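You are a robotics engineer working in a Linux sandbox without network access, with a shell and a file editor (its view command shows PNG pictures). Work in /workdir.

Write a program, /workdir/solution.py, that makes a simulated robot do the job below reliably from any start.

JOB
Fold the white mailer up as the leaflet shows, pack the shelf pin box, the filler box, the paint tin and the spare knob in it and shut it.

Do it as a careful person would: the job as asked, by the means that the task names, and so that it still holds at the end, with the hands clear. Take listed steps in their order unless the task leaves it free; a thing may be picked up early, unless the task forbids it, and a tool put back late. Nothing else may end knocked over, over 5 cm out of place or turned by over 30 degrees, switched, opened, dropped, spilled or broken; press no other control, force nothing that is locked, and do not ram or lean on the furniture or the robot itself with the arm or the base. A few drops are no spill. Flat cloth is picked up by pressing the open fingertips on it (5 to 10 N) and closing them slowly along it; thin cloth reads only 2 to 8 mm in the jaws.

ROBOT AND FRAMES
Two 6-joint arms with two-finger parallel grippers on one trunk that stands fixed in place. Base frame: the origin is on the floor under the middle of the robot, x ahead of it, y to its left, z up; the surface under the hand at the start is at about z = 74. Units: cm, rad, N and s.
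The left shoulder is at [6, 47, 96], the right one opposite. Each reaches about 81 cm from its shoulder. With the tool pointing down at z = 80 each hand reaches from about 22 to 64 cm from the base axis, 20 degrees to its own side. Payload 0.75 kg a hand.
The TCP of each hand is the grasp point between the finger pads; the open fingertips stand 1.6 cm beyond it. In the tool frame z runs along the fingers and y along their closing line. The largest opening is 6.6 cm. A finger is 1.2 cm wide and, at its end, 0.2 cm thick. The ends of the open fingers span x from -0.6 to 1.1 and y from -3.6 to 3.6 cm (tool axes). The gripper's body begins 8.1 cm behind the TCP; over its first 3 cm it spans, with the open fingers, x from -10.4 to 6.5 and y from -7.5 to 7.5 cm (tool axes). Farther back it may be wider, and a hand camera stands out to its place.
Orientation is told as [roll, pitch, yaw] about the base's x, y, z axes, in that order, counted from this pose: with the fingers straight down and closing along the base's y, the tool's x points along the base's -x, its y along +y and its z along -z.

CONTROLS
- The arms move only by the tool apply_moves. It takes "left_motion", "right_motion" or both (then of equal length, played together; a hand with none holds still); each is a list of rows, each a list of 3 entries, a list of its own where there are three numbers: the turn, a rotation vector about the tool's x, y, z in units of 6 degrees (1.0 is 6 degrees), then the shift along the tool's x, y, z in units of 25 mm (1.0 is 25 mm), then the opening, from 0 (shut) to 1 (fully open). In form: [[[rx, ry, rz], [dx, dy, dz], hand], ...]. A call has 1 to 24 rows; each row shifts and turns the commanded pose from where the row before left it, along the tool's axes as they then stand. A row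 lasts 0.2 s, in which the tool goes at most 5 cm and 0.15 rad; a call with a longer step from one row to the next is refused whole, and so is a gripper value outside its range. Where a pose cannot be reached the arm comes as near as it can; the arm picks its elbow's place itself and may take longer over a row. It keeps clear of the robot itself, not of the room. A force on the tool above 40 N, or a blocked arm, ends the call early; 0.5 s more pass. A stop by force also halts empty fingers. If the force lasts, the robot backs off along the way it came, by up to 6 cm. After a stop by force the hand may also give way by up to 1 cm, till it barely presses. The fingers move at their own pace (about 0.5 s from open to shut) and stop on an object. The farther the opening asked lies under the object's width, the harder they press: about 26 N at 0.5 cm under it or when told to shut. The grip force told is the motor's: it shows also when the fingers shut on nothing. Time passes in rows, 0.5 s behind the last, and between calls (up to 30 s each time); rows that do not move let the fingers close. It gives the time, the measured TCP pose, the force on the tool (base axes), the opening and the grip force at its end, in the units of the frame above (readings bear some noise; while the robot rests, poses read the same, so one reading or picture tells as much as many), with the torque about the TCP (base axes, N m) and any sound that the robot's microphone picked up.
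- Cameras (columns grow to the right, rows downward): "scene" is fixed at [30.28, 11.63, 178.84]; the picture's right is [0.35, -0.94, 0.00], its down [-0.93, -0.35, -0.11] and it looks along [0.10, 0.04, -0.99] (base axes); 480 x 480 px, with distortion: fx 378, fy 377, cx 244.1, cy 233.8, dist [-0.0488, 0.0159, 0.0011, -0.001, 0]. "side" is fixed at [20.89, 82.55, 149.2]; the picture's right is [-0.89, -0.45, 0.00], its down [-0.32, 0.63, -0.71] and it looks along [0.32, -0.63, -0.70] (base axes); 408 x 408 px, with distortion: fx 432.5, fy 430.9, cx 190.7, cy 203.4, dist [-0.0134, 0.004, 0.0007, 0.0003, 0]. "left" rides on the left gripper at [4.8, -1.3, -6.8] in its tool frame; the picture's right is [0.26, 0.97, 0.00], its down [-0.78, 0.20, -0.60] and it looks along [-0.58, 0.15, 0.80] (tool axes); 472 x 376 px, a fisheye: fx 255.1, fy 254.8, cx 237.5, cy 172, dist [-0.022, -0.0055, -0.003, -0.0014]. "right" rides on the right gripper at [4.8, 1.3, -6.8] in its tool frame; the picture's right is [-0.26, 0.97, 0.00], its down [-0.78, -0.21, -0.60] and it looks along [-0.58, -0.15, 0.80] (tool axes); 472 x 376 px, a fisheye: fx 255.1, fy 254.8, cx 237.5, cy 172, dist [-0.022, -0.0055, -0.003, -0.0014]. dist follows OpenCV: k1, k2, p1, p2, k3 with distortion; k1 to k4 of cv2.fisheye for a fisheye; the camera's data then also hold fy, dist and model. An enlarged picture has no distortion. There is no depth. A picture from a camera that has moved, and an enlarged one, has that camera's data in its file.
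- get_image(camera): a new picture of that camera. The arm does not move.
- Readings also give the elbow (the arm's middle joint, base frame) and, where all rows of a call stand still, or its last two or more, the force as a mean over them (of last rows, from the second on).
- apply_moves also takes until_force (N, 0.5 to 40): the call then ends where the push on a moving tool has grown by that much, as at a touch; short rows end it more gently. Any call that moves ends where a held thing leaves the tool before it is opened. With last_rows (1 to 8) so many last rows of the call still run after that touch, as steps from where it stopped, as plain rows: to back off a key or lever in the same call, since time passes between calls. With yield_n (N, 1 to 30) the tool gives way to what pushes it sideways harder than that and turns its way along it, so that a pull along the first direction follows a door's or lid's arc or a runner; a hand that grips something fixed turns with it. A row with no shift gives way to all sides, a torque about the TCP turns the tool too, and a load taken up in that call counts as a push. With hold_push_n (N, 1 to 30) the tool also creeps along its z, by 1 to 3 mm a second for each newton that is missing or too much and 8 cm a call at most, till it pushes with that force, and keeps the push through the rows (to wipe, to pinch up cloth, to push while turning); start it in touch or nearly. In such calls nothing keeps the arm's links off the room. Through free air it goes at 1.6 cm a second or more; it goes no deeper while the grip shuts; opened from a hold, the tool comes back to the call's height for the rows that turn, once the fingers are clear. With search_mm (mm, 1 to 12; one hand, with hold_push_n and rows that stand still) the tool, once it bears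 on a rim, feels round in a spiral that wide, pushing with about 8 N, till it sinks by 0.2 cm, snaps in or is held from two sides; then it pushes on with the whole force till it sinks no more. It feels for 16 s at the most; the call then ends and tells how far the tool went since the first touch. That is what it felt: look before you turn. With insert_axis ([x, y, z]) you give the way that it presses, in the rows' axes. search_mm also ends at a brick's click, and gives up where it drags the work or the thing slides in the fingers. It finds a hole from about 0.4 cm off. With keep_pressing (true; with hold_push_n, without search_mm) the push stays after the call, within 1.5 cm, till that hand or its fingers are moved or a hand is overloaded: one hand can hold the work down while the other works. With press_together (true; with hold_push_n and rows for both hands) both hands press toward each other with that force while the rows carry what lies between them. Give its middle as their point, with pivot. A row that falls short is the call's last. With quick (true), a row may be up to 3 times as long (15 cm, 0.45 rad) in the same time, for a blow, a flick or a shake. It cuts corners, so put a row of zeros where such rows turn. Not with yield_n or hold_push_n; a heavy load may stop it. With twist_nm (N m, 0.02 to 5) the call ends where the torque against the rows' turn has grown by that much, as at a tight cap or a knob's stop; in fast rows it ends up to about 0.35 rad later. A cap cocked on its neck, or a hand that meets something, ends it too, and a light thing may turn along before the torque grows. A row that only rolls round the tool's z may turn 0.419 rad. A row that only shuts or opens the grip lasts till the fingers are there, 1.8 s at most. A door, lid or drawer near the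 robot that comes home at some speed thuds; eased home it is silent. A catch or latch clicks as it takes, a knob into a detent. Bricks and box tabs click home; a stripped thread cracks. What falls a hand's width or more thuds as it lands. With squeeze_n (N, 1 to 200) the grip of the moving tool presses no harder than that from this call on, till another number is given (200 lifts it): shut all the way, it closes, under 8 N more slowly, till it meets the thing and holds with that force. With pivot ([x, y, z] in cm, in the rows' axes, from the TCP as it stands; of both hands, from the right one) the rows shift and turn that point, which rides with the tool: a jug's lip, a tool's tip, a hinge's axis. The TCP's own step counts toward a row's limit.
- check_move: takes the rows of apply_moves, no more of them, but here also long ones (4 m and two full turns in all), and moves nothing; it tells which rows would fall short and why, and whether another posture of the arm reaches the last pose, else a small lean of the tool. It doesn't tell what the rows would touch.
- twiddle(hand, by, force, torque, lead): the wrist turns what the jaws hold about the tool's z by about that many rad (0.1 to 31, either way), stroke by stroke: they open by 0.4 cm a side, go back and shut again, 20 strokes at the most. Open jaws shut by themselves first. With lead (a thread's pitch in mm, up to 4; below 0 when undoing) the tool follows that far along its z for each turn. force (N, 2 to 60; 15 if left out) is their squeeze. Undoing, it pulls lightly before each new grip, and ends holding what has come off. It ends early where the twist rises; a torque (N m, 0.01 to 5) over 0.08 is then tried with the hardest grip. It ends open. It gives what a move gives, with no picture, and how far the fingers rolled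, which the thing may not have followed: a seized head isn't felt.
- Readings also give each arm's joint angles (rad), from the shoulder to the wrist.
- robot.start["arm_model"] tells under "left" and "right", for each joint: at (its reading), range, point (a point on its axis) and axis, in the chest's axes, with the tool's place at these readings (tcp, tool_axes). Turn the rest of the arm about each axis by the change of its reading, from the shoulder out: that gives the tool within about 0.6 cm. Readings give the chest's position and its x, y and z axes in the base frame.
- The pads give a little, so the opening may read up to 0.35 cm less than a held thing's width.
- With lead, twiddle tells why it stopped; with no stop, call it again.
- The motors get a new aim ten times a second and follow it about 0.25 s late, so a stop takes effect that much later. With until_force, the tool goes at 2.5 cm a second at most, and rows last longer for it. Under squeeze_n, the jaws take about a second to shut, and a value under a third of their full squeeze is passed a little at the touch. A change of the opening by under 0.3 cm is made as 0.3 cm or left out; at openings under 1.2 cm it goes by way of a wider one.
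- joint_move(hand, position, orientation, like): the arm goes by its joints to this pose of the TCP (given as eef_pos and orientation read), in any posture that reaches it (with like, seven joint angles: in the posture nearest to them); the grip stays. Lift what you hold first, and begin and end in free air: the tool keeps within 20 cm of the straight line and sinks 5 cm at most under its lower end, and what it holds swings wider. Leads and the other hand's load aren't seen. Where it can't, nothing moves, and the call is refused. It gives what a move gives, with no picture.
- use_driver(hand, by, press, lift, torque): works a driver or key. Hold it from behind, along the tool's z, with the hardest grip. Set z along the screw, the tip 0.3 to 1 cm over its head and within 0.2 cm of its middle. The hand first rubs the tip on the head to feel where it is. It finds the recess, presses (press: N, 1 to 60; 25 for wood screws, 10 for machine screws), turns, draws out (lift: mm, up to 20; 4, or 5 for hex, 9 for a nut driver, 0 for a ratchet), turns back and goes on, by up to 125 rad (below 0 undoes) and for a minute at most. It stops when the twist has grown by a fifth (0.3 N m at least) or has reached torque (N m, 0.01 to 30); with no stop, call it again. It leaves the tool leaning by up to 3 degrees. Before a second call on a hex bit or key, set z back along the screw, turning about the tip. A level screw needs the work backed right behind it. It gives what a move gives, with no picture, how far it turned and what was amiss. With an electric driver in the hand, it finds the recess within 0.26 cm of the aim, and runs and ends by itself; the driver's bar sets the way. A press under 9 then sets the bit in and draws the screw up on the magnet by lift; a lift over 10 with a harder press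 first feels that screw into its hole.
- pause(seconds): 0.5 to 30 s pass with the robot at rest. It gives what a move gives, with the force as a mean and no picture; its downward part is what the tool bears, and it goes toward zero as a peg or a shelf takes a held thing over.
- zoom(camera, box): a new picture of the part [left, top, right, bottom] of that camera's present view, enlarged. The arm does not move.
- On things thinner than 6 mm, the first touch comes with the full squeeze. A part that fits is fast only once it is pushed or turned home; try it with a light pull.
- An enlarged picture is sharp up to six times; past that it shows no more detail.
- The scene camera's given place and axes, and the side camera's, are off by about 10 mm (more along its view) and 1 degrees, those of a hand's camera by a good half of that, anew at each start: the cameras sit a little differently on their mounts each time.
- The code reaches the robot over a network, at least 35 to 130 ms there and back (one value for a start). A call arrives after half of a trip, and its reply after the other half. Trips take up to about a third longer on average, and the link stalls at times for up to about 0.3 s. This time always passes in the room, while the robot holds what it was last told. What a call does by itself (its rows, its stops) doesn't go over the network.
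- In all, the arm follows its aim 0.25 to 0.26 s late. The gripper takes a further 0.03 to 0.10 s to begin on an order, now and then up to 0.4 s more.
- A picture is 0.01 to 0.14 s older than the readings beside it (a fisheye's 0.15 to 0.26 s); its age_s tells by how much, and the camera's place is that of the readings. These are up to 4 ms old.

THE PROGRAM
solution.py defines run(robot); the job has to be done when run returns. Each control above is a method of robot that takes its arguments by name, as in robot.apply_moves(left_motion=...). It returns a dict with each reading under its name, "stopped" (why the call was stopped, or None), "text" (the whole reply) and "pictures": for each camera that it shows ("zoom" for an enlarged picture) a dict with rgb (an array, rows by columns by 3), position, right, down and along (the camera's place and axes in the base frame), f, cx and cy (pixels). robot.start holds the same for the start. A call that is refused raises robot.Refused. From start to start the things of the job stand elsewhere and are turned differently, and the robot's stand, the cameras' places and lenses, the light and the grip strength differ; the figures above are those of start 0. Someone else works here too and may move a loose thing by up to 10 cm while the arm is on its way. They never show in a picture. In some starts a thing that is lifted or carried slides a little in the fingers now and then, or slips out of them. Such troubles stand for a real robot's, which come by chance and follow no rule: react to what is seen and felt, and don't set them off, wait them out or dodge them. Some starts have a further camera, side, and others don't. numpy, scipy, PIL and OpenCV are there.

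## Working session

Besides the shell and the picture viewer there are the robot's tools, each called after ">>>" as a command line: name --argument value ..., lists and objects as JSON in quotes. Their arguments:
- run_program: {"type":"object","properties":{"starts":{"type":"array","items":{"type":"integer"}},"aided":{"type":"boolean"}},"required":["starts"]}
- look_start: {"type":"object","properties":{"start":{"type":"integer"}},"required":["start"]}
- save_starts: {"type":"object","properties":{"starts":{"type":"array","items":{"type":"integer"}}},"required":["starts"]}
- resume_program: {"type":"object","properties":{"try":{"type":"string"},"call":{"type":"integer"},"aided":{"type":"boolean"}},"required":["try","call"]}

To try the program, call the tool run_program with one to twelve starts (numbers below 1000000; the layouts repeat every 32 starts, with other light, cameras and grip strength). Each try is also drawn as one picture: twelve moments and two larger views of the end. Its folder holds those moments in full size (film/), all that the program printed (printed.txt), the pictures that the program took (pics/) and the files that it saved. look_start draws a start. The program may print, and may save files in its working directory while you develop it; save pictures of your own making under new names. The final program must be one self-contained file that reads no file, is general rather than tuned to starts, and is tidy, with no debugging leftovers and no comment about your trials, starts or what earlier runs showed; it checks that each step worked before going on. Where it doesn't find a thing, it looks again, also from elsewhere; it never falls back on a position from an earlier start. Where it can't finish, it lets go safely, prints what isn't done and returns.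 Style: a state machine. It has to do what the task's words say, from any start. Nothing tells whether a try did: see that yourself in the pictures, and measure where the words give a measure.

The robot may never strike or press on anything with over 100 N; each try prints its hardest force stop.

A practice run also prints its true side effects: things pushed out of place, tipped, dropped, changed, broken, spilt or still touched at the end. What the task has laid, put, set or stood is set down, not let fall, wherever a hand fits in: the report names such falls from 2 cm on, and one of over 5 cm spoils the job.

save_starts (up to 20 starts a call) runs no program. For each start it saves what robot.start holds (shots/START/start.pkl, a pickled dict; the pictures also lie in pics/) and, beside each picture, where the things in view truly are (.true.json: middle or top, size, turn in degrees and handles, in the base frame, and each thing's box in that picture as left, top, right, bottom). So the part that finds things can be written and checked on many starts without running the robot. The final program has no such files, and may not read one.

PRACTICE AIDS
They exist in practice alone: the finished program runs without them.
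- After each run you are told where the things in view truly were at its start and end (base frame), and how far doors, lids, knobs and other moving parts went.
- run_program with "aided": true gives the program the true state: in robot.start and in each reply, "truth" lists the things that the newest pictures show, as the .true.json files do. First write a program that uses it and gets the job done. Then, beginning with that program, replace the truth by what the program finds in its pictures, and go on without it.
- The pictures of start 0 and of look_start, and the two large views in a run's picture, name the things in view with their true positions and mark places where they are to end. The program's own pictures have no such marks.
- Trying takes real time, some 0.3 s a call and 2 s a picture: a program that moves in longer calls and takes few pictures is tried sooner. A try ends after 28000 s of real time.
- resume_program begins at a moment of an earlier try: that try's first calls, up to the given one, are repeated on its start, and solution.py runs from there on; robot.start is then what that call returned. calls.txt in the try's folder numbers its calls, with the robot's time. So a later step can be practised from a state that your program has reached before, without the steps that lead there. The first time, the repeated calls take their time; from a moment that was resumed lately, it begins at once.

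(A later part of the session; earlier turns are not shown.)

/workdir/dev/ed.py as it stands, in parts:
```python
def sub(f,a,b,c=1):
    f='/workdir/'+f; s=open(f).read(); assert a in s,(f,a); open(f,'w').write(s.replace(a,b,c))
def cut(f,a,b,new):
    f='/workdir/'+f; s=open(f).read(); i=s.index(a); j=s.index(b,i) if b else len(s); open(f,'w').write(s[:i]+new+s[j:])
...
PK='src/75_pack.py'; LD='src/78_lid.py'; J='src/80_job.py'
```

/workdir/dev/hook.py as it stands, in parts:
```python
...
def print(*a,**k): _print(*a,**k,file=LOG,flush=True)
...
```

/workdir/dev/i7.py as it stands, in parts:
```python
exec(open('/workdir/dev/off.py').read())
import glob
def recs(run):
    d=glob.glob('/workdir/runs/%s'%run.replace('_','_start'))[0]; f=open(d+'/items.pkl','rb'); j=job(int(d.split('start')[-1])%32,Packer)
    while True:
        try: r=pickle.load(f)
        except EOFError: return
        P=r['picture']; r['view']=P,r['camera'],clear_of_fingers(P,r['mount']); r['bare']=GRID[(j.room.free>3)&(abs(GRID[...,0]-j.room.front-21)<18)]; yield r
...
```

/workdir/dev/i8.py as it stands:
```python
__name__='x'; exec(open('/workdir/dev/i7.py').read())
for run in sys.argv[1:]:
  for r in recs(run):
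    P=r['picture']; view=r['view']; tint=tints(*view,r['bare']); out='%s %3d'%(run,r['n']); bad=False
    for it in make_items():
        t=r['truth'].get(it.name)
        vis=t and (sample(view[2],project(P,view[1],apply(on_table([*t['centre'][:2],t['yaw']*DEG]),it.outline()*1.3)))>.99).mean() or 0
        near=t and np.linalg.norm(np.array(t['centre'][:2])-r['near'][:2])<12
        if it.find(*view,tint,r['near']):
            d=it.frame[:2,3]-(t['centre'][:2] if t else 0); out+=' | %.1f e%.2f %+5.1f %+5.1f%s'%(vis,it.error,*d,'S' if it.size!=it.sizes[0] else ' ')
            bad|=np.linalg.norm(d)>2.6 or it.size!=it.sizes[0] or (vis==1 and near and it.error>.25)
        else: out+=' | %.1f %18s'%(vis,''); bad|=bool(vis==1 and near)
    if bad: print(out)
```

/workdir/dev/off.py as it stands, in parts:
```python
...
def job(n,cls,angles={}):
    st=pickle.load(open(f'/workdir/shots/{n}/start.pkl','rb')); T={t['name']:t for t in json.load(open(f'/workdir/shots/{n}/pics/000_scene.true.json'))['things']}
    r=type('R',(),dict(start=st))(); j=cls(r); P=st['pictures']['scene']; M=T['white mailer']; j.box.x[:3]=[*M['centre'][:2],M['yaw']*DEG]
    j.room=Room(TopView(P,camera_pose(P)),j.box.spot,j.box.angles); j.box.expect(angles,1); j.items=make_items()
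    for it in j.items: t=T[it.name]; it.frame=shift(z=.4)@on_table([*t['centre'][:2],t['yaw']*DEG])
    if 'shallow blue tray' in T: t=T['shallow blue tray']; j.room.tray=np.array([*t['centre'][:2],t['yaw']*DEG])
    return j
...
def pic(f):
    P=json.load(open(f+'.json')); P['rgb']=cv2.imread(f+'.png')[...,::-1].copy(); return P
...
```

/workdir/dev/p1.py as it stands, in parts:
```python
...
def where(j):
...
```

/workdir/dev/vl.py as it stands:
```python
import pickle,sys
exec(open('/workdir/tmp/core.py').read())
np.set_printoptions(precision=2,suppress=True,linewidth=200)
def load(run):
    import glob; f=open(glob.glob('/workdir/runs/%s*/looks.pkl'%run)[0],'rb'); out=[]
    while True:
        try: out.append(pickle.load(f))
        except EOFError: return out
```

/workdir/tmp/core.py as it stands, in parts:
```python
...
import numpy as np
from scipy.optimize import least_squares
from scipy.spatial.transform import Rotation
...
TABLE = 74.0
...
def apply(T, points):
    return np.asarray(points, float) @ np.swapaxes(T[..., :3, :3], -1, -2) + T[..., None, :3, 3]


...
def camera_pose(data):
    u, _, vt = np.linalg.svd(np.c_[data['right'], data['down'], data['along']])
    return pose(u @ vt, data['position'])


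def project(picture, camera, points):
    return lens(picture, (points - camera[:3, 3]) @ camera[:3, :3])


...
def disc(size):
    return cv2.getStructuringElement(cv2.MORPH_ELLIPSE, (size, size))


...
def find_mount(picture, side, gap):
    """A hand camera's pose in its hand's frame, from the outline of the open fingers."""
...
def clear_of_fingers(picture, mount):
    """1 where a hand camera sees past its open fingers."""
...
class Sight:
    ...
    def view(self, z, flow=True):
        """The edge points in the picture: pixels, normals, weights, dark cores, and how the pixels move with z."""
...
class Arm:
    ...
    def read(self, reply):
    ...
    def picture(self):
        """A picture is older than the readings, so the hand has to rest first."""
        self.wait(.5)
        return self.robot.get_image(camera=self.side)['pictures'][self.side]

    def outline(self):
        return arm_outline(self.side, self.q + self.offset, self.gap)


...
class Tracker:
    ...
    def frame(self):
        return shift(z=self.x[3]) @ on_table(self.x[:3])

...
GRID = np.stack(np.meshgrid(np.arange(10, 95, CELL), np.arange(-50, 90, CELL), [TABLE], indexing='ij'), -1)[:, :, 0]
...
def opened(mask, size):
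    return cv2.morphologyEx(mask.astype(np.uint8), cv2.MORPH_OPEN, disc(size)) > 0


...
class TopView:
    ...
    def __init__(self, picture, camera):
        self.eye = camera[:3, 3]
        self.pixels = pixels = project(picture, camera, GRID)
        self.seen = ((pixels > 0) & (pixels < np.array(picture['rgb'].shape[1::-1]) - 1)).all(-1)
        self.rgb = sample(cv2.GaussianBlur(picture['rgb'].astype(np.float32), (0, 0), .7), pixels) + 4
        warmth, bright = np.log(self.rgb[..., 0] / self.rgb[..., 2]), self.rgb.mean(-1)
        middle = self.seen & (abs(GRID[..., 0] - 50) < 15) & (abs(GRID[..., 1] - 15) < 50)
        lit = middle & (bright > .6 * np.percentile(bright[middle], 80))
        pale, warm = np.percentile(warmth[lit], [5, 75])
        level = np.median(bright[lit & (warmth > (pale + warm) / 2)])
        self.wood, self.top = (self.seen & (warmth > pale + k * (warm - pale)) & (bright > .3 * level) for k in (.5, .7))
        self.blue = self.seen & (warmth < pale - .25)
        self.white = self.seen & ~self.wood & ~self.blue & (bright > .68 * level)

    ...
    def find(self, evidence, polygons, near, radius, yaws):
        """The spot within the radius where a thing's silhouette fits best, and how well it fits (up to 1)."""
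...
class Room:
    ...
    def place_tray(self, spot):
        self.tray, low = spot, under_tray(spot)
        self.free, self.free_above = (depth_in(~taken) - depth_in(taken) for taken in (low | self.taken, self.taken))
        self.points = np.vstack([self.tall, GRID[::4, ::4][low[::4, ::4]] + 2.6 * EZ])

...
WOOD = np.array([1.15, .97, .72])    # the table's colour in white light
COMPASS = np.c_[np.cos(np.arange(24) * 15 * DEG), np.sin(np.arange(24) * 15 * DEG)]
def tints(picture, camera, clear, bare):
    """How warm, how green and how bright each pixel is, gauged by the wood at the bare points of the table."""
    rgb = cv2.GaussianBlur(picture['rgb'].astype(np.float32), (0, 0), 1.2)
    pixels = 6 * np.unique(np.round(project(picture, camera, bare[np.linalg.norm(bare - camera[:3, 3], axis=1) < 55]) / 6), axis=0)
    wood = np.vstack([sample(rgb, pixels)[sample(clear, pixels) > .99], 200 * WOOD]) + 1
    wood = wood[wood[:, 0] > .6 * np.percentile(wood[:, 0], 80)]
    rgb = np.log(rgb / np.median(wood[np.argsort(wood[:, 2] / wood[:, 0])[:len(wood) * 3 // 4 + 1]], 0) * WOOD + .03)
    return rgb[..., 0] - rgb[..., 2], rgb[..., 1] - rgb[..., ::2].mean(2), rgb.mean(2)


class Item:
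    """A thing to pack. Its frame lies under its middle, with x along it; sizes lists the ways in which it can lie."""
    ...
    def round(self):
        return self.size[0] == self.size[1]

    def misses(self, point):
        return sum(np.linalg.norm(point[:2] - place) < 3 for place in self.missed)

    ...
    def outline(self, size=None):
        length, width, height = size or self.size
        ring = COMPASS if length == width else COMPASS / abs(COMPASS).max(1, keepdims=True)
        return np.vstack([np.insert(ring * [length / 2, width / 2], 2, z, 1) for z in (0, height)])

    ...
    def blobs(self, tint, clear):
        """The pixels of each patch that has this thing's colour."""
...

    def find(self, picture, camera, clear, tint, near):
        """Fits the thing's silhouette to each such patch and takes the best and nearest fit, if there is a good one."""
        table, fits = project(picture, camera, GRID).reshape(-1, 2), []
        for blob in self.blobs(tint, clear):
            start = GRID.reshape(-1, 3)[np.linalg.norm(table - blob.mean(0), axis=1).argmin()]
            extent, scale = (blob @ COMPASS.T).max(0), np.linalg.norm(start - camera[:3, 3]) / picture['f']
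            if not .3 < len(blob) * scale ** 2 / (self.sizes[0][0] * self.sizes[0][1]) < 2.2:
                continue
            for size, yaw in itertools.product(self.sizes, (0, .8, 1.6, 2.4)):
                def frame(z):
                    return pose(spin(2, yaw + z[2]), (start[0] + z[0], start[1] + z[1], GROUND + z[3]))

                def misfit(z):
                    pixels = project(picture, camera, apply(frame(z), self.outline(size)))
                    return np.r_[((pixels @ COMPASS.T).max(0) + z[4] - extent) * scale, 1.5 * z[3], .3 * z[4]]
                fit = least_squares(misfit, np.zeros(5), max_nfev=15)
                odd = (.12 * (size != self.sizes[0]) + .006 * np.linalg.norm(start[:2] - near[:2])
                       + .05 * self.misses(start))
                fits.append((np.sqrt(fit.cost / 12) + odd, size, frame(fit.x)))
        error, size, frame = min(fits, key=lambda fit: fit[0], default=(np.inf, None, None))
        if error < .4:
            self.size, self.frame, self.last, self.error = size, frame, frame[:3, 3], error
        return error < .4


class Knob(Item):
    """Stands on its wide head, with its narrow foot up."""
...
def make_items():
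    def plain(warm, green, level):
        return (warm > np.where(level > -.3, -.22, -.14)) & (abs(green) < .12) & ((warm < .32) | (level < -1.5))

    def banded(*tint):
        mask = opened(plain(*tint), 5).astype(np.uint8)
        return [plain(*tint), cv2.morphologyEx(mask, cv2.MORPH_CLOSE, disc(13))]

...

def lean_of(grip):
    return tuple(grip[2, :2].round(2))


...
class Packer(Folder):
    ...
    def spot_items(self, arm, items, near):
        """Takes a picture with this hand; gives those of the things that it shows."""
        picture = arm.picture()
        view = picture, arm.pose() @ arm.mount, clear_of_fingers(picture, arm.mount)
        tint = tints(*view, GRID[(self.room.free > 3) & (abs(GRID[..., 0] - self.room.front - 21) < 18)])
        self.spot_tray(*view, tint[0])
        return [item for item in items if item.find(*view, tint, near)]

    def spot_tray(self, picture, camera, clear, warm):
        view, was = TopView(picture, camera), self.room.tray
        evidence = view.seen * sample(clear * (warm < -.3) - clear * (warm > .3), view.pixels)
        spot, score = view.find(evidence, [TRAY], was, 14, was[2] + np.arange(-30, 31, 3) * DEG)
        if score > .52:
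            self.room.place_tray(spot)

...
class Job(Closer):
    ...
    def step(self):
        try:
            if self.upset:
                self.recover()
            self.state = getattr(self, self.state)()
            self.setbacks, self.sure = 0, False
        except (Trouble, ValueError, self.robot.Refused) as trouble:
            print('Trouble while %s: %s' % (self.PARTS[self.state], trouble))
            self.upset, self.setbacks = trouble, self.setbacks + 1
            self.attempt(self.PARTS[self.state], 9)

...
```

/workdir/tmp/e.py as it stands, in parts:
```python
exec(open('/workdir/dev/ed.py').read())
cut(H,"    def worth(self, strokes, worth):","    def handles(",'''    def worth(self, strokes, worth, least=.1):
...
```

View /workdir/tmp/pk.png

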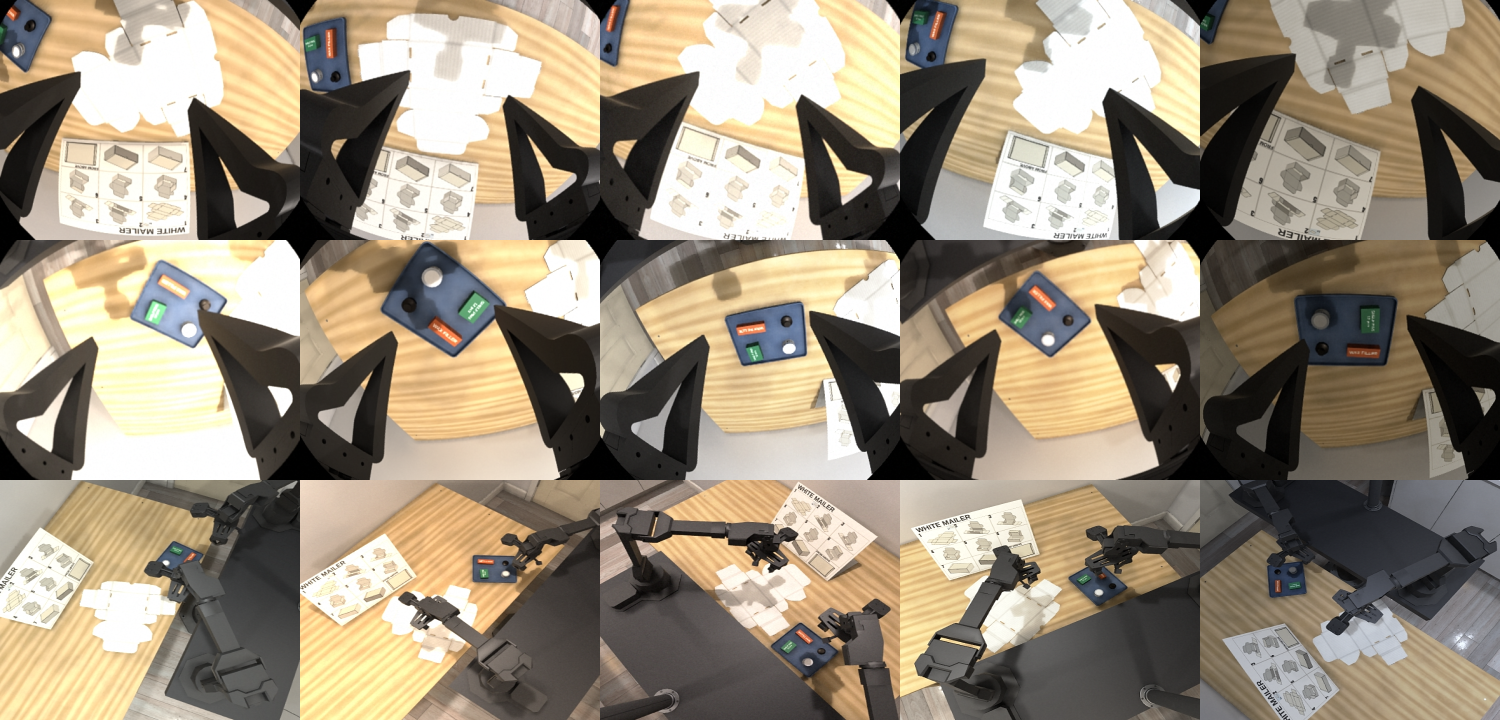

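```bash
cd /workdir && cat dev/i7.py | head -30; cat dev/ed.py; python - <<'E'
exec(open('/workdir/dev/ed.py').read())
sub(R,"""        lit = middle & (bright > .6""","""        middle |= not middle.any()
        lit = middle & (bright > .6""")
sub(R,"lit & (warmth > (pale + warm) / 2)","lit & (warmth >= (pale + warm) / 2)")
sub(PK,"""    wood = wood[wood[:, 0] > .6""","""    wood = np.where(wood > 248, np.maximum(wood, wood[:, 2:] * WOOD / WOOD[2]), wood)    # overexposed colours go by the blue
    wood = wood[wood[:, 0] > .6""")
sub(PK,"""            if not .3 < len(blob) * scale ** 2 / (self.sizes[0][0] * self.sizes[0][1]) < 2.2:""","""            away = np.linalg.norm(start[:2] - near[:2])
            if away > 28 or not .3 < len(blob) * scale ** 2 / (self.sizes[0][0] * self.sizes[0][1]) < 2.2:""")
sub(PK,"""                odd = (.12 * (size != self.sizes[0]) + .006 * np.linalg.norm(start[:2] - near[:2])
                       + .05 * self.misses(start))
""","""                odd = .12 * (size != self.sizes[0]) + .006 * away + .05 * self.misses(start)
""")
sub(J,"except (Trouble, ValueError, self.robot.Refused) as trouble:","except (Trouble, ValueError, LookupError, self.robot.Refused) as trouble:")
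E
cat src/[1-8]*.py > tmp/core.py
cat > dev/o66.py <<'E'
exec(open('/workdir/dev/off.py').read())
import glob
j=job(66,Job); T={it.name:it.frame[:2,3] for it in j.items}; print({k:v.round(1) for k,v in T.items()},j.room.tray,j.room.front)
P=pic('/workdir/runs/068_start66/pics/009_right'); mount=find_mount(P,'right',6.59); ims=[]
for f in sorted(glob.glob('/workdir/runs/068_start66/pics/4[2-9]?_right.png'))[:12]:
    P=pic(f[:-4]); view=P,camera_pose(P),clear_of_fingers(P,mount)
    tint=tints(*view,GRID[(j.room.free > 3) & (abs(GRID[..., 0] - j.room.front - 21) < 18)]); out=f[-13:-4]; im=P['rgb'].copy()
    was=j.room.tray.copy(); j.spot_tray(*view,tint[0]); out+=' tray %s'%(j.room.tray-was).round(1); j.room.place_tray(was)
    for it in make_items():
        if it.find(*view,tint,j.room.tray):
            out+=' | e%.2f %s'%(it.error,(it.frame[:2,3]-T[it.name]).round(1))
            for p in project(P,view[1],apply(it.frame,it.outline())): cv2.circle(im,tuple(int(x) for x in p),1,(255,0,255))
        else: out+=' | -'
    print(out); ims.append(cv2.resize(im,(360,287)))
cv2.imwrite('/workdir/tmp/pk.png',np.vstack([np.hstack(ims[i:i+4]) for i in (0,4,8)])[...,::-1])
E
OMP_NUM_THREADS=1 python dev/o66.py
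```

```text
exec(open('/workdir/dev/off.py').read())
import glob
def recs(run):
    d=glob.glob('/workdir/runs/%s'%run.replace('_','_start'))[0]; f=open(d+'/items.pkl','rb'); j=job(int(d.split('start')[-1])%32,Packer)
    while True:
        try: r=pickle.load(f)
        except EOFError: return
        P=r['picture']; r['view']=P,r['camera'],clear_of_fingers(P,r['mount']); r['bare']=GRID[(j.room.free>3)&(abs(GRID[...,0]-j.room.front-21)<18)]; yield r
if __name__=='__main__':
  ims=[]
  for a in sys.argv[1:]:
    run,ns=a.split(':')
    for r in recs(run):
        if r['n'] not in eval(ns+','): continue
        P=r['picture']; tint=tints(*r['view'],r['bare']); t=r['truth']['paint tin']; u=np.clip(project(P,r['camera'],np.array([t['centre']]))[0].astype(int),50,320); sl=np.s_[u[1]-50:u[1]+50,u[0]-50:u[0]+50]
        it=make_items()[0]; g=lambda x:cv2.cvtColor(np.clip(x,0,255).astype(np.uint8),8)
        ims.append(np.vstack([P['rgb'][sl][...,::-1]]+[g(m[sl]*255) for m in it.colours(*tint)]+[g(128+300*tint[0][sl]),g(200+100*tint[2][sl])]))
        print(r['n'],'warm',tint[0][sl][15:90:5,50],'\n    level',tint[2][sl][15:90:5,50])
  cv2.imwrite('/workdir/tmp/a.png',cv2.resize(np.hstack(ims),None,fx=1.5,fy=1.5))
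def sub(f,a,b,c=1):
    f='/workdir/'+f; s=open(f).read(); assert a in s,(f,a); open(f,'w').write(s.replace(a,b,c))
def cut(f,a,b,new):
    f='/workdir/'+f; s=open(f).read(); i=s.index(a); j=s.index(b,i) if b else len(s); open(f,'w').write(s[:i]+new+s[j:])
K,M,V,A,R,P,H,F,HK='src/10_kin.py src/20_model.py src/30_vision.py src/40_arm.py src/45_room.py src/50_plan.py src/60_hands.py src/70_fold.py dev/hook.py'.split()
PK='src/75_pack.py'; LD='src/78_lid.py'; J='src/80_job.py'
{'paint tin': array([ 46.6, -10.5]), 'spare knob': array([41.1, -5.5]), 'filler box': array([ 35.1, -12.5]), 'shelf pin box': array([ 40.5, -18. ])} [ 40.7  -11.9    2.46] 23.5
423_right tray [0. 0. 0.] | e0.17 [-4.9  4.7] | - | - | e0.30 [0.6 0.6]
427_right tray [0. 0. 0.] | - | e0.16 [0.7 0.3] | - | e0.15 [0.6 0.6]
430_right tray [0. 0. 0.] | e0.33 [1.4 1.5] | - | - | e0.28 [1.5 1.9]
433_right tray [0. 0. 0.] | e0.16 [-5.1  6.6] | - | - | e0.32 [0.9 2.4]
436_right tray [0. 0. 0.] | e0.30 [0.8 1.5] | - | - | e0.13 [0.4 1.6]
440_right tray [0. 0. 0.] | e0.16 [-5.   6.5] | e0.17 [0.4 1.7] | e0.12 [0.5 1.6] | -
443_right tray [0. 0. 0.] | e0.19 [1.6 1.1] | e0.19 [1.4 1.3] | - | e0.37 [1.5 1.9]
446_right tray [0. 0. 0.] | e0.19 [-4.2  4.3] | e0.17 [ 1.4 -0.6] | - | e0.15 [ 1.4 -0.5]
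449_right tray [0. 0. 0.] | e0.21 [-3.8  4.6] | e0.20 [ 1.7 -0.2] | - | -
452_right tray [0. 0. 0.] | - | - | - | -
455_right tray [0. 0. 0.] | e0.36 [-12.6  -2.5] | - | - | -
458_right tray [0. 0. 0.] | e0.17 [-4.6  6. ] | e0.20 [0.8 1.2] | - | e0.23 [0.7 1.1]
```

View /workdir/tmp/pk.png

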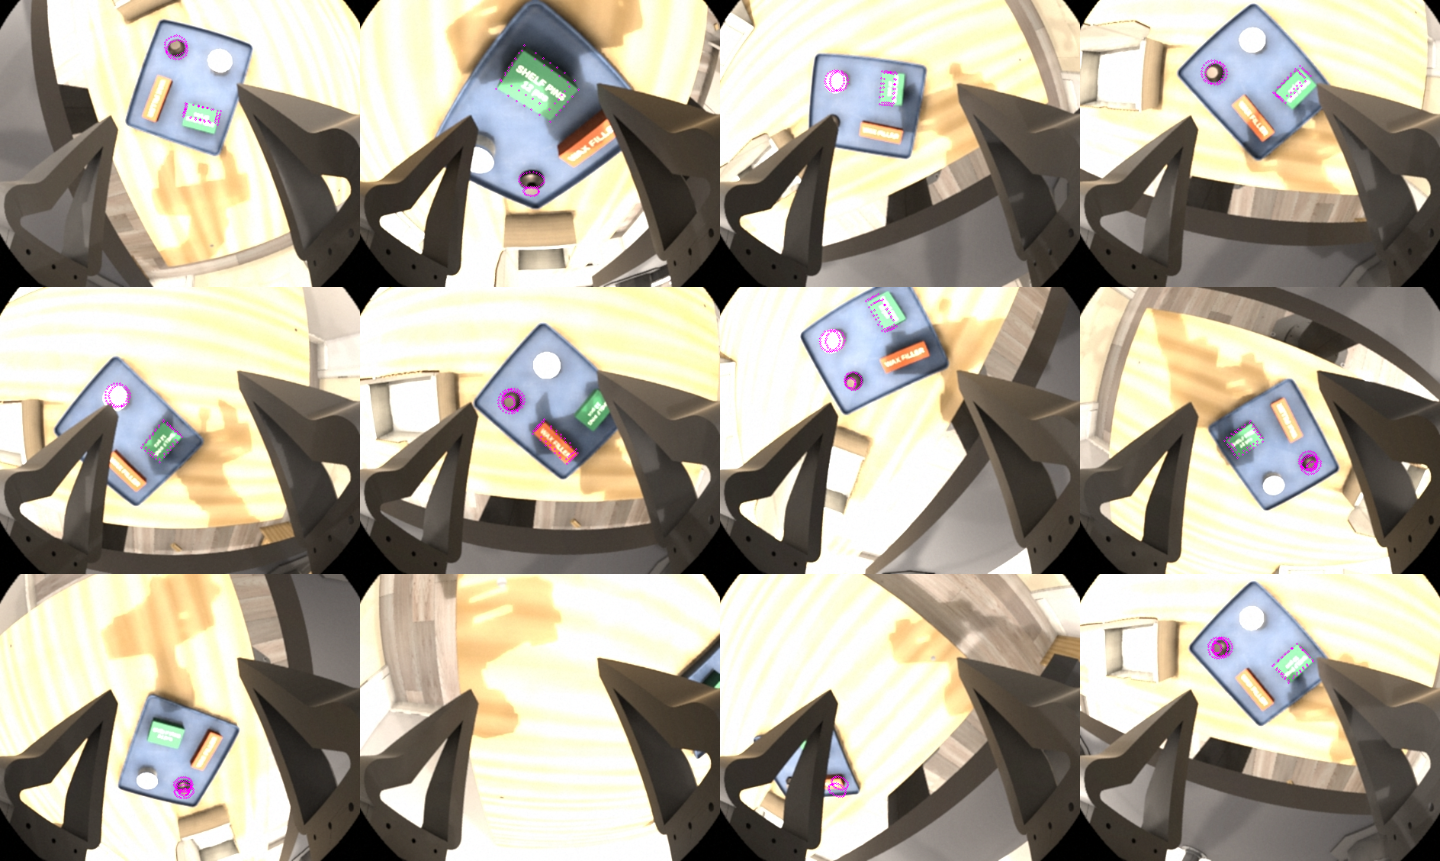

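```bash
cd /workdir && ls runs/*/items.pkl | tr '\n' ' '; cat > dev/i9.py <<'E'
__name__='x'; exec(open('/workdir/dev/i7.py').read())
L={'paint tin':[],'spare knob':[]}
def levels(view,tint,truth):
    out={}
    for it in make_items()[:2]:
        if it.name not in truth: continue
        u=project(view[0],view[1],np.array([[*truth[it.name],TABLE+1.3]]))[0]
        it.level=(-9,9)
        bs=[b for b in it.blobs(tint,view[2]) if np.linalg.norm(b.mean(0)-u)<15 and len(b)<6000]
        if bs: b=bs[0]; v=tint[2][b[:,1],b[:,0]]; out[it.name]=np.percentile(v,[20,50])
    return out
for run in sys.argv[1:]:
  for r in recs(run):
    for k,v in levels(r['view'],tints(*r['view'],r['bare']),{k:t['centre'][:2] for k,t in r['truth'].items() if 'centre' in t}).items(): L[k].append(v)
for k,v in L.items(): print(k,len(v),np.percentile(v,[0,2,10,50,90,98,100],axis=0).T.round(2))
j=job(66,Job); T={it.name:it.frame[:2,3]+[.8,.9] for it in j.items}
P=pic('/workdir/runs/068_start66/pics/009_right'); mount=find_mount(P,'right',6.59)
for f in sorted(glob.glob('/workdir/runs/068_start66/pics/4[2-9]?_right.png'))[:12]:
    P=pic(f[:-4]); view=P,camera_pose(P),clear_of_fingers(P,mount)
    print(f[-13:],levels(view,tints(*view,GRID[(j.room.free > 3) & (abs(GRID[..., 0] - j.room.front - 21) < 18)]),T))
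E
OMP_NUM_THREADS=1 python dev/i9.py $(ls runs/06[457]*/items.pkl | sed 's/runs\///; s/_start/_/; s/\/items.pkl//')
```

```text
runs/053_start29/items.pkl runs/054_start29/items.pkl runs/055_start29/items.pkl runs/063_start14/items.pkl runs/063_start5/items.pkl runs/064_start12/items.pkl runs/064_start13/items.pkl runs/064_start15/items.pkl runs/064_start16/items.pkl runs/064_start2/items.pkl runs/064_start4/items.pkl runs/064_start6/items.pkl runs/064_start7/items.pkl runs/064_start9/items.pkl runs/065_start18/items.pkl runs/065_start19/items.pkl runs/065_start20/items.pkl runs/065_start22/items.pkl runs/065_start23/items.pkl runs/065_start24/items.pkl runs/065_start25/items.pkl runs/065_start26/items.pkl runs/065_start27/items.pkl runs/065_start28/items.pkl runs/065_start29/items.pkl runs/065_start30/items.pkl runs/067_start36/items.pkl runs/067_start42/items.pkl runs/067_start43/items.pkl runs/067_start44/items.pkl runs/067_start45/items.pkl runs/067_start46/items.pkl runs/067_start47/items.pkl runs/067_start48/items.pkl runs/067_start49/items.pkl runs/067_start50/items.pkl runs/067_start53/items.pkl runs/067_start63/items.pkl paint tin 91 [[-2.33 -1.47 -0.64 -0.23  0.36  0.57  0.6 ]
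 [-2.24 -0.64 -0.33  0.38  0.55  0.61  0.66]]
spare knob 157 [[-3.01 -2.97 -2.55 -1.91 -1.44 -1.28 -0.28]
 [-2.66 -2.57 -2.22 -1.48 -1.01 -0.9  -0.14]]
423_right.png {'spare knob': array([-1.15, -0.75])}
427_right.png {'paint tin': array([-0.74, -0.29]), 'spare knob': array([-1.51, -1.03])}
430_right.png {'paint tin': array([-0.39, -0.21])}
433_right.png {'paint tin': array([-0.28, -0.17]), 'spare knob': array([-1.18, -0.69])}
436_right.png {'paint tin': array([-0.36, -0.17])}
440_right.png {'paint tin': array([-0.27, -0.16]), 'spare knob': array([-1.2 , -0.85])}
443_right.png {'paint tin': array([-0.38, -0.27]), 'spare knob': array([-1.24, -0.78])}
446_right.png {'paint tin': array([-0.45, -0.18]), 'spare knob': array([-1.18, -0.84])}
449_right.png {'paint tin': array([-0.58, -0.25]), 'spare knob': array([-1.14, -0.77])}
452_right.png {}
455_right.png {}
458_right.png {'paint tin': array([-0.32, -0.21]), 'spare knob': array([-1.13, -0.85])}
```

```bash
cd /workdir && python - <<'E'
exec(open('/workdir/dev/ed.py').read())
sub(PK,"""    wood = np.where(wood > 248, np.maximum(wood, wood[:, 2:] * WOOD / WOOD[2]), wood)    # overexposed colours go by the blue
""","""    wood = np.where(wood[:, 1:2] > 248, 1.85 * wood[:, 2:] * WOOD, wood)    # of overexposed wood only the blue tells anything
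""")
cut(PK,"    def banded(*tint):","\n\ndef lean_of","""    def lettered(mask, speck=1):
        return [mask, cv2.morphologyEx(opened(mask, speck).astype(np.uint8), cv2.MORPH_CLOSE, disc(13))]

    return [Item('paint tin', [(3.5, 3.5, 2.2), (3.5, 2.2, 3.5)], (-.6, 2.4), lambda *c: lettered(plain(*c), 5), (-.85, 9)),
            Knob('spare knob', [(3, 3, 2.2), (2.8, 2.2, 2.7)], (-.6, -1.3), lambda *c: [plain(*c), plain(*c) & (c[2] < -1.3)], (-9, -.75)),
            Item('filler box', [(7.2, 2.4, 1.8), (7.2, 1.8, 2.4)], (-4.2, .4), lambda warm, green, _: lettered(warm - 4 * green > .6), (-9, 9)),
            Item('shelf pin box', [(5.2, 3.6, 2), (5.2, 2, 3.6)], (3.6, .5), lambda _, green, __: lettered(green > .17), (-9, 9))]
""")
E
cp tmp/core.py tmp/core_a.py; cat src/[1-8]*.py > tmp/core.py
OMP_NUM_THREADS=1 python dev/o66.py; OMP_NUM_THREADS=1 python dev/i8.py $(ls runs/06[457]*/items.pkl | sed 's/runs\///; s/_start/_/; s/\/items.pkl//') > tmp/i8new.txt; cp keep/solution_068.py tmp/s68.py; wc -l tmp/i8new.txt; cat tmp/i8new.txt
```

```text
{'paint tin': array([ 46.6, -10.5]), 'spare knob': array([41.1, -5.5]), 'filler box': array([ 35.1, -12.5]), 'shelf pin box': array([ 40.5, -18. ])} [ 40.7  -11.9    2.46] 23.5
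423_right tray [0. 0. 0.] | e0.24 [ 0.5 -0.2] | e0.17 [ 0.6 -0.1] | - | e0.14 [ 0.2 -0. ]
427_right tray [0. 0. 0.] | - | e0.17 [0.7 0.3] | - | e0.15 [0.6 0.6]
430_right tray [0. 0. 0.] | e0.33 [1.4 1.5] | - | - | e0.12 [1.1 1.4]
433_right tray [0. 0. 0.] | e0.23 [0.6 1.6] | e0.21 [0.5 1.8] | - | e0.25 [0.4 1.7]
436_right tray [0. 0. 0.] | e0.30 [0.8 1.5] | - | - | e0.13 [0.4 1.6]
440_right tray [0. 0. 0.] | e0.23 [0.5 1.5] | e0.17 [0.4 1.7] | e0.12 [0.5 1.6] | -
443_right tray [0. 0. 0.] | e0.19 [1.5 1.1] | e0.19 [1.4 1.3] | e0.24 [0.9 0.8] | e0.26 [1.2 1.2]
446_right tray [0. 0. 0.] | e0.22 [ 1.8 -0.5] | e0.17 [ 1.4 -0.6] | - | e0.17 [ 1.3 -0.5]
449_right tray [0. 0. 0.] | e0.24 [1.8 0.1] | e0.20 [ 1.7 -0.2] | - | e0.21 [1.7 0.1]
452_right tray [0. 0. 0.] | - | - | - | -
455_right tray [0. 0. 0.] | - | e0.27 [-6.2 -9.9] | - | -
458_right tray [0. 0. 0.] | e0.27 [0.8 0.9] | e0.20 [0.8 1.2] | - | e0.22 [0.7 1.1]
24 tmp/i8new.txt
064_16 682 | 0.0 e0.37  -5.8 -11.3  | 0.0 e0.35 -24.7  -0.7  | 0.9 e0.17  +0.3  -0.0  | 0.9 e0.18  +0.3  -0.2 
064_6 444 | 1.0                    | 0.7 e0.14  +0.8  +0.3  | 1.0 e0.10  +0.9  +0.6  | 0.5                   
064_6 454 | 1.0                    | 0.9 e0.14  +1.0  +0.3  | 1.0 e0.13  +1.1  +0.6  | 0.5                   
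064_6 464 | 1.0 e0.36  +2.1  -0.3  | 0.8 e0.12  +1.1  +0.3  | 0.9 e0.15  +1.3  +0.7  | 0.6                   
064_7 526 | 1.0                    | 0.4                    | 0.3                    | 0.8 e0.05  +0.2  +0.6 
064_9 627 | 0.0                    | 0.0 e0.40 -20.3 -40.1  | 1.0 e0.08  +0.6  +0.3  | 0.9 e0.13  +1.1  -0.3 
065_18 520 | 0.7                    | 0.3 e0.34 -17.9 -26.5  | 1.0 e0.07  -0.0  -0.1  | 0.8 e0.18  -0.5  -0.3 
065_20 408 | 1.0 e0.09  -0.6  -0.0  | 0.2 e0.39 -21.5  -3.4  | 1.0 e0.11  -0.9  -0.1  | 0.5                   
065_26 412 | 0.0 e0.36  -1.0  -8.8  | 1.0 e0.04  +0.1  +0.1  | 0.0                    | 0.0                   
065_26 468 | 0.5                    | 1.0 e0.36 -19.6 -50.7  | 0.7                    | 1.0 e0.13  -0.4  +0.1 
065_30 498 | 0.0                    | 0.0 e0.38 -14.4 -20.7  | 0.0                    | 1.0 e0.04  -0.4  -0.4 
067_42 478 | 1.0                    | 1.0 e0.14  -0.3  +0.5  | 1.0 e0.16  -0.1  +0.8  | 1.0 e0.24  +0.2  +0.8 
067_47 572 | 0.0                    | 0.0 e0.35 -32.2 -35.3  | 1.0 e0.04  +0.5  +0.1  | 0.9 e0.10  +0.6  +0.1 
067_49 513 | 1.0                    | 1.0 e0.37  -3.0  -7.4  | 1.0 e0.08  +0.4  +0.4  | 0.0                   
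067_50 486 | 0.7                    | 0.3 e0.37 -17.9 -24.0  | 1.0 e0.05  +0.1  -0.0  | 0.9 e0.15  -0.2  -0.1 
067_63 444 | 1.0                    | 0.0                    | 0.2                    | 0.0                   
067_63 464 | 1.0                    | 0.0                    | 0.7 e0.29  -0.3  +0.1  | 1.0 e0.15  +0.0  -0.0 
067_63 524 | 1.0 e0.37  +7.1  +5.2  | 0.0                    | 0.2                    | 0.1                   
067_63 542 | 0.0                    | 0.0 e0.38 -16.0 +27.4  | 0.6 e0.32  -0.4  -0.4  | 1.0 e0.23  -0.1  -0.5 
067_63 554 | 1.0                    | 0.0                    | 0.4                    | 0.0                   
067_63 559 | 1.0                    | 1.0 e0.23  +0.2  +0.2  | 0.9 e0.32  +0.4  +0.2  | 0.8 e0.26  +0.3  +0.3 
067_63 571 | 0.7 e0.19  +0.4  +0.1  | 1.0 e0.23 -35.5  -7.3  | 1.0 e0.20  +1.0  +0.1  | 1.0 e0.27  +0.8  -0.1 
067_63 576 | 1.0                    | 0.0                    | 0.3                    | 0.0                   
067_63 633 | 1.0                    | 1.0 e0.09  -0.1  +0.3  | 1.0 e0.17  -0.1  +0.2  | 1.0 e0.23  -0.3  +0.2 
```

```bash
cd /workdir && cat > tmp/t.py <<'E'
exec(open('/workdir/dev/off.py').read())
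j=job(66,Job); T={it.name:it.frame[:2,3]+[.8,.9] for it in j.items}
P=pic('/workdir/runs/068_start66/pics/009_right'); mount=find_mount(P,'right',6.59); ims=[]
for n in (423,430,433,446,449):
    P=pic('/workdir/runs/068_start66/pics/%d_right'%n); view=P,camera_pose(P),clear_of_fingers(P,mount)
    w,g,l=tints(*view,GRID[(j.room.free > 3) & (abs(GRID[..., 0] - j.room.front - 21) < 18)])
    u=project(P,view[1],np.array([[*T['filler box'],75.5]]))[0].astype(int); sl=np.s_[u[1]-45:u[1]+45,u[0]-45:u[0]+45]
    G=lambda x:cv2.cvtColor(np.clip(x,0,255).astype(np.uint8),8)
    s=w-4*g
    ims.append(np.vstack([P['rgb'][sl][...,::-1],G((s[sl]>.6)*100+(s[sl]>.45)*70+(s[sl]>.3)*50+(s[sl]>0)*30)]))
    print(n,np.percentile(s[sl][s[sl]>0.1],[10,30,50,70,90]).round(2), np.percentile(s[view[2]>0],[50,90,97,99]).round(2))
cv2.imwrite('/workdir/tmp/pk.png',cv2.resize(np.hstack(ims),None,fx=2.5,fy=2.5,interpolation=cv2.INTER_NEAREST))
E
OMP_NUM_THREADS=1 python tmp/t.py
```

```text
423 [0.13 0.19 0.26 0.38 0.71] [-0.03  0.17  0.23  0.26]
430 [0.13 0.2  0.28 0.41 0.8 ] [-0.03  0.18  0.24  0.27]
433 [0.16 0.25 0.33 0.59 1.03] [-0.02  0.21  0.25  0.28]
446 [0.14 0.23 0.27 0.34 0.48] [-0.03  0.21  0.27  0.28]
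449 [0.14 0.21 0.28 0.53 1.05] [-0.05  0.2   0.26  0.28]
```

View /workdir/tmp/pk.png

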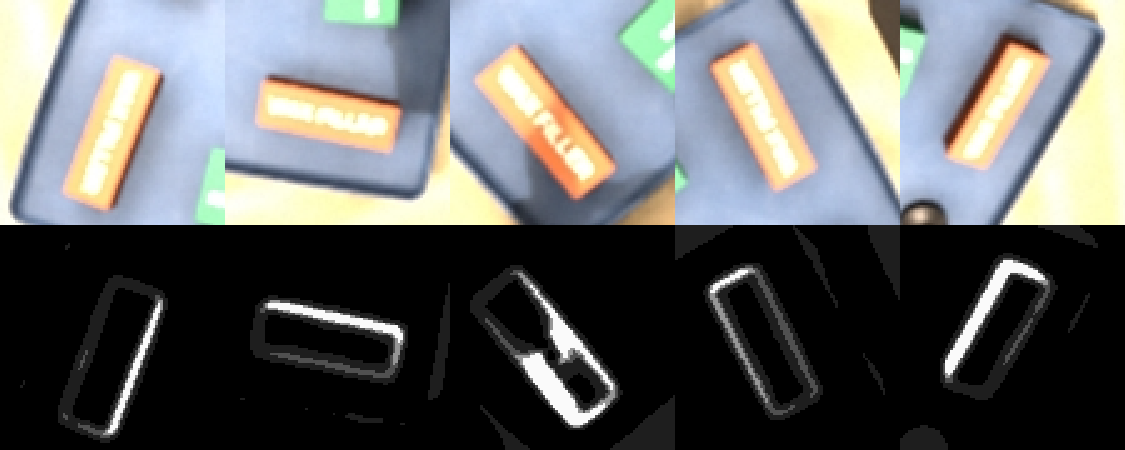

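```bash
cd /workdir && head -30 src/10_kin.py && python - <<'E'
exec(open('/workdir/dev/ed.py').read())
sub(PK,"lambda warm, green, _: lettered(warm - 4 * green > .6), (-9, 9))","orange, (-9, 9))")
sub(PK,"""    return [Item('paint tin'""","""    def orange(warm, green, _):
        sure = warm - 4 * green > .6
        return [sure, binary_propagation(sure, mask=warm > -.08)]

    return [Item('paint tin'""")
sub(K,"from scipy.optimize","from scipy.ndimage import binary_propagation\nfrom scipy.optimize")
E
cat src/[1-8]*.py > tmp/core.py
OMP_NUM_THREADS=1 python dev/o66.py; OMP_NUM_THREADS=1 python dev/i8.py $(ls runs/06[457]*/items.pkl | sed 's/runs\///; s/_start/_/; s/\/items.pkl//') > tmp/i8new2.txt; diff tmp/i8new.txt tmp/i8new2.txt
```

```text
"""Folds the white mailer, packs it and shuts it.

Lengths are in cm. A pose is a 4 x 4 matrix; a hand's pose is that of the point between its fingertips.
The mailer's frame lies under the middle of its floor, with x along the box and y toward the lid.
"""
import collections
import copy
import functools
import itertools
import re

import cv2
import numpy as np
from scipy.optimize import least_squares
from scipy.spatial.transform import Rotation

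DEG = np.pi / 180
EX, EY, EZ = np.eye(3)
TABLE = 74.0


# ---------------------------------------------------------------- geometry

def unit(v):
    v = np.asarray(v, float)
    return v / (np.linalg.norm(v, axis=-1, keepdims=True) + 1e-12)


def dot(a, b):
    return (a * b).sum(-1, keepdims=True)
{'paint tin': array([ 46.6, -10.5]), 'spare knob': array([41.1, -5.5]), 'filler box': array([ 35.1, -12.5]), 'shelf pin box': array([ 40.5, -18. ])} [ 40.7  -11.9    2.46] 23.5
423_right tray [0. 0. 0.] | e0.24 [ 0.5 -0.2] | e0.17 [ 0.6 -0.1] | e0.11 [0.4 0.1] | e0.14 [ 0.2 -0. ]
427_right tray [0. 0. 0.] | - | e0.17 [0.7 0.3] | - | e0.15 [0.6 0.6]
430_right tray [0. 0. 0.] | e0.33 [1.4 1.5] | - | e0.11 [1.2 1.5] | e0.12 [1.1 1.4]
433_right tray [0. 0. 0.] | e0.23 [0.6 1.6] | e0.21 [0.5 1.8] | e0.11 [0.3 1.7] | e0.25 [0.4 1.7]
436_right tray [0. 0. 0.] | e0.30 [0.8 1.5] | - | - | e0.13 [0.4 1.6]
440_right tray [0. 0. 0.] | e0.23 [0.5 1.5] | e0.17 [0.4 1.7] | e0.12 [0.5 1.6] | -
443_right tray [0. 0. 0.] | e0.19 [1.5 1.1] | e0.19 [1.4 1.3] | e0.13 [1.2 1.1] | e0.26 [1.2 1.2]
446_right tray [0. 0. 0.] | e0.22 [ 1.8 -0.5] | e0.17 [ 1.4 -0.6] | e0.13 [ 1.3 -0.4] | e0.17 [ 1.3 -0.5]
449_right tray [0. 0. 0.] | e0.24 [1.8 0.1] | e0.20 [ 1.7 -0.2] | e0.09 [ 1.7 -0.1] | e0.21 [1.7 0.1]
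452_right tray [0. 0. 0.] | - | - | - | -
455_right tray [0. 0. 0.] | - | e0.27 [-6.2 -9.9] | - | -
458_right tray [0. 0. 0.] | e0.27 [0.8 0.9] | e0.20 [0.8 1.2] | e0.13 [0.7 1.2] | e0.22 [0.7 1.1]
10a11
> 065_27 462 | 1.0 e0.08  -0.3  -0.0  | 0.9 e0.12  -0.0  -0.2  | 0.1 e0.36  -0.5  -7.6  | 1.0 e0.13  -0.2  +0.4 
12c13
< 067_42 478 | 1.0                    | 1.0 e0.14  -0.3  +0.5  | 1.0 e0.16  -0.1  +0.8  | 1.0 e0.24  +0.2  +0.8 
---
> 067_42 478 | 1.0                    | 1.0 e0.14  -0.3  +0.5  | 1.0 e0.14  -0.1  +0.8  | 1.0 e0.24  +0.2  +0.8 
17c18
< 067_63 464 | 1.0                    | 0.0                    | 0.7 e0.29  -0.3  +0.1  | 1.0 e0.15  +0.0  -0.0 
---
> 067_63 464 | 1.0                    | 0.0                    | 0.7 e0.28  -0.4  +0.1  | 1.0 e0.15  +0.0  -0.0 
19c20
< 067_63 542 | 0.0                    | 0.0 e0.38 -16.0 +27.4  | 0.6 e0.32  -0.4  -0.4  | 1.0 e0.23  -0.1  -0.5 
---
> 067_63 542 | 0.0                    | 0.0 e0.38 -16.0 +27.4  | 0.6 e0.33  -0.5  -0.3  | 1.0 e0.23  -0.1  -0.5 
22c23
< 067_63 571 | 0.7 e0.19  +0.4  +0.1  | 1.0 e0.23 -35.5  -7.3  | 1.0 e0.20  +1.0  +0.1  | 1.0 e0.27  +0.8  -0.1 
---
> 067_63 571 | 0.7 e0.19  +0.4  +0.1  | 1.0 e0.23 -35.5  -7.3  | 1.0 e0.19  +0.9  +0.1  | 1.0 e0.27  +0.8  -0.1 
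24c25
< 067_63 633 | 1.0                    | 1.0 e0.09  -0.1  +0.3  | 1.0 e0.17  -0.1  +0.2  | 1.0 e0.23  -0.3  +0.2 
---
> 067_63 633 | 1.0                    | 1.0 e0.09  -0.1  +0.3  | 1.0 e0.21  -0.1  +0.2  | 1.0 e0.23  -0.3  +0.2 
```

```bash
cd /workdir && python - <<'E'
exec(open('/workdir/dev/ed.py').read())
cut(PK,"    def find(self, picture, camera, clear, tint, near):","            for size, yaw in","""    def find(self, picture, camera, clear, tint, near, front):
        \"\"\"Fits the thing's silhouette to each such patch on the table and takes the best and nearest fit, if it is good.\"\"\"
        table, fits = project(picture, camera, GRID).reshape(-1, 2), []
        for blob in self.blobs(tint, clear):
            start = GRID.reshape(-1, 3)[np.linalg.norm(table - blob.mean(0), axis=1).argmin()]
            extent, scale = (blob @ COMPASS.T).max(0), np.linalg.norm(start - camera[:3, 3]) / picture['f']
            away, area = np.linalg.norm(start[:2] - near[:2]), len(blob) * scale ** 2 / (self.sizes[0][0] * self.sizes[0][1])
            if away > 28 or start[0] < front - 2 or not .3 < area < 2.2:
                continue
""")
sub(PK,"item.find(*view, tint, near)]","item.find(*view, tint, near, self.room.front)]")
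sub('dev/i8.py',"r['near']):","r['near'],r['bare'][:,0].min()-3):")
sub('dev/o66.py',"tint,j.room.tray)","tint,j.room.tray,j.room.front)")
E
grep -n "find(" dev/hook.py dev/dry*.py dev/f*.py | head; cat src/[1-8]*.py > tmp/core.py;  OMP_NUM_THREADS=1 python dev/i8.py $(ls runs/06[457]*/items.pkl | sed 's/runs\///; s/_start/_/; s/\/items.pkl//')
```

```text
dev/hook.py:145:        P=j.cams['scene']; v=TopView(P,camera_pose(P)); flat=dict.fromkeys(NAMES[1:],0.); t=r.r.home; sp=v.find(v.only(v.white),faces(flat),t,6,t[2]+np.arange(-5,6,5)*DEG)[0]
064_16 682 | 0.0 e0.37  -5.8 -11.3  | 0.0                    | 0.9 e0.17  +0.3  -0.0  | 0.9 e0.18  +0.3  -0.2 
064_6 444 | 1.0                    | 0.7 e0.14  +0.8  +0.3  | 1.0 e0.10  +0.9  +0.6  | 0.5                   
064_6 454 | 1.0                    | 0.9 e0.14  +1.0  +0.3  | 1.0 e0.13  +1.1  +0.6  | 0.5                   
064_6 464 | 1.0 e0.36  +2.1  -0.3  | 0.8 e0.12  +1.1  +0.3  | 0.9 e0.15  +1.3  +0.7  | 0.6                   
064_7 526 | 1.0                    | 0.4                    | 0.3                    | 0.8 e0.05  +0.2  +0.6 
065_18 520 | 0.7                    | 0.3 e0.34 -17.9 -26.5  | 1.0 e0.07  -0.0  -0.1  | 0.8 e0.18  -0.5  -0.3 
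065_26 412 | 0.0 e0.36  -1.0  -8.8  | 1.0 e0.04  +0.1  +0.1  | 0.0                    | 0.0                   
065_27 462 | 1.0 e0.08  -0.3  -0.0  | 0.9 e0.12  -0.0  -0.2  | 0.1 e0.36  -0.5  -7.6  | 1.0 e0.13  -0.2  +0.4 
067_42 478 | 1.0                    | 1.0 e0.14  -0.3  +0.5  | 1.0 e0.14  -0.1  +0.8  | 1.0 e0.24  +0.2  +0.8 
067_49 513 | 1.0                    | 1.0 e0.37  -3.0  -7.4  | 1.0 e0.08  +0.4  +0.4  | 0.0                   
067_50 486 | 0.7                    | 0.3 e0.37 -17.9 -24.0  | 1.0 e0.05  +0.1  -0.0  | 0.9 e0.15  -0.2  -0.1 
067_63 444 | 1.0                    | 0.0                    | 0.2                    | 0.0                   
067_63 464 | 1.0                    | 0.0                    | 0.7 e0.28  -0.4  +0.1  | 1.0 e0.15  +0.0  -0.0 
067_63 524 | 1.0 e0.37  +7.1  +5.2  | 0.0                    | 0.2                    | 0.1                   
067_63 542 | 0.0                    | 0.0 e0.38 -16.0 +27.4  | 0.6 e0.33  -0.5  -0.3  | 1.0 e0.23  -0.1  -0.5 
067_63 554 | 1.0                    | 0.0                    | 0.4                    | 0.0                   
067_63 559 | 1.0                    | 1.0 e0.23  +0.2  +0.2  | 0.9 e0.32  +0.4  +0.2  | 0.8 e0.26  +0.3  +0.3 
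067_63 576 | 1.0                    | 0.0                    | 0.3                    | 0.0                   
067_63 633 | 1.0                    | 1.0 e0.09  -0.1  +0.3  | 1.0 e0.21  -0.1  +0.2  | 1.0 e0.23  -0.3  +0.2 grep: dev/dry*.py: No such file or directory
```

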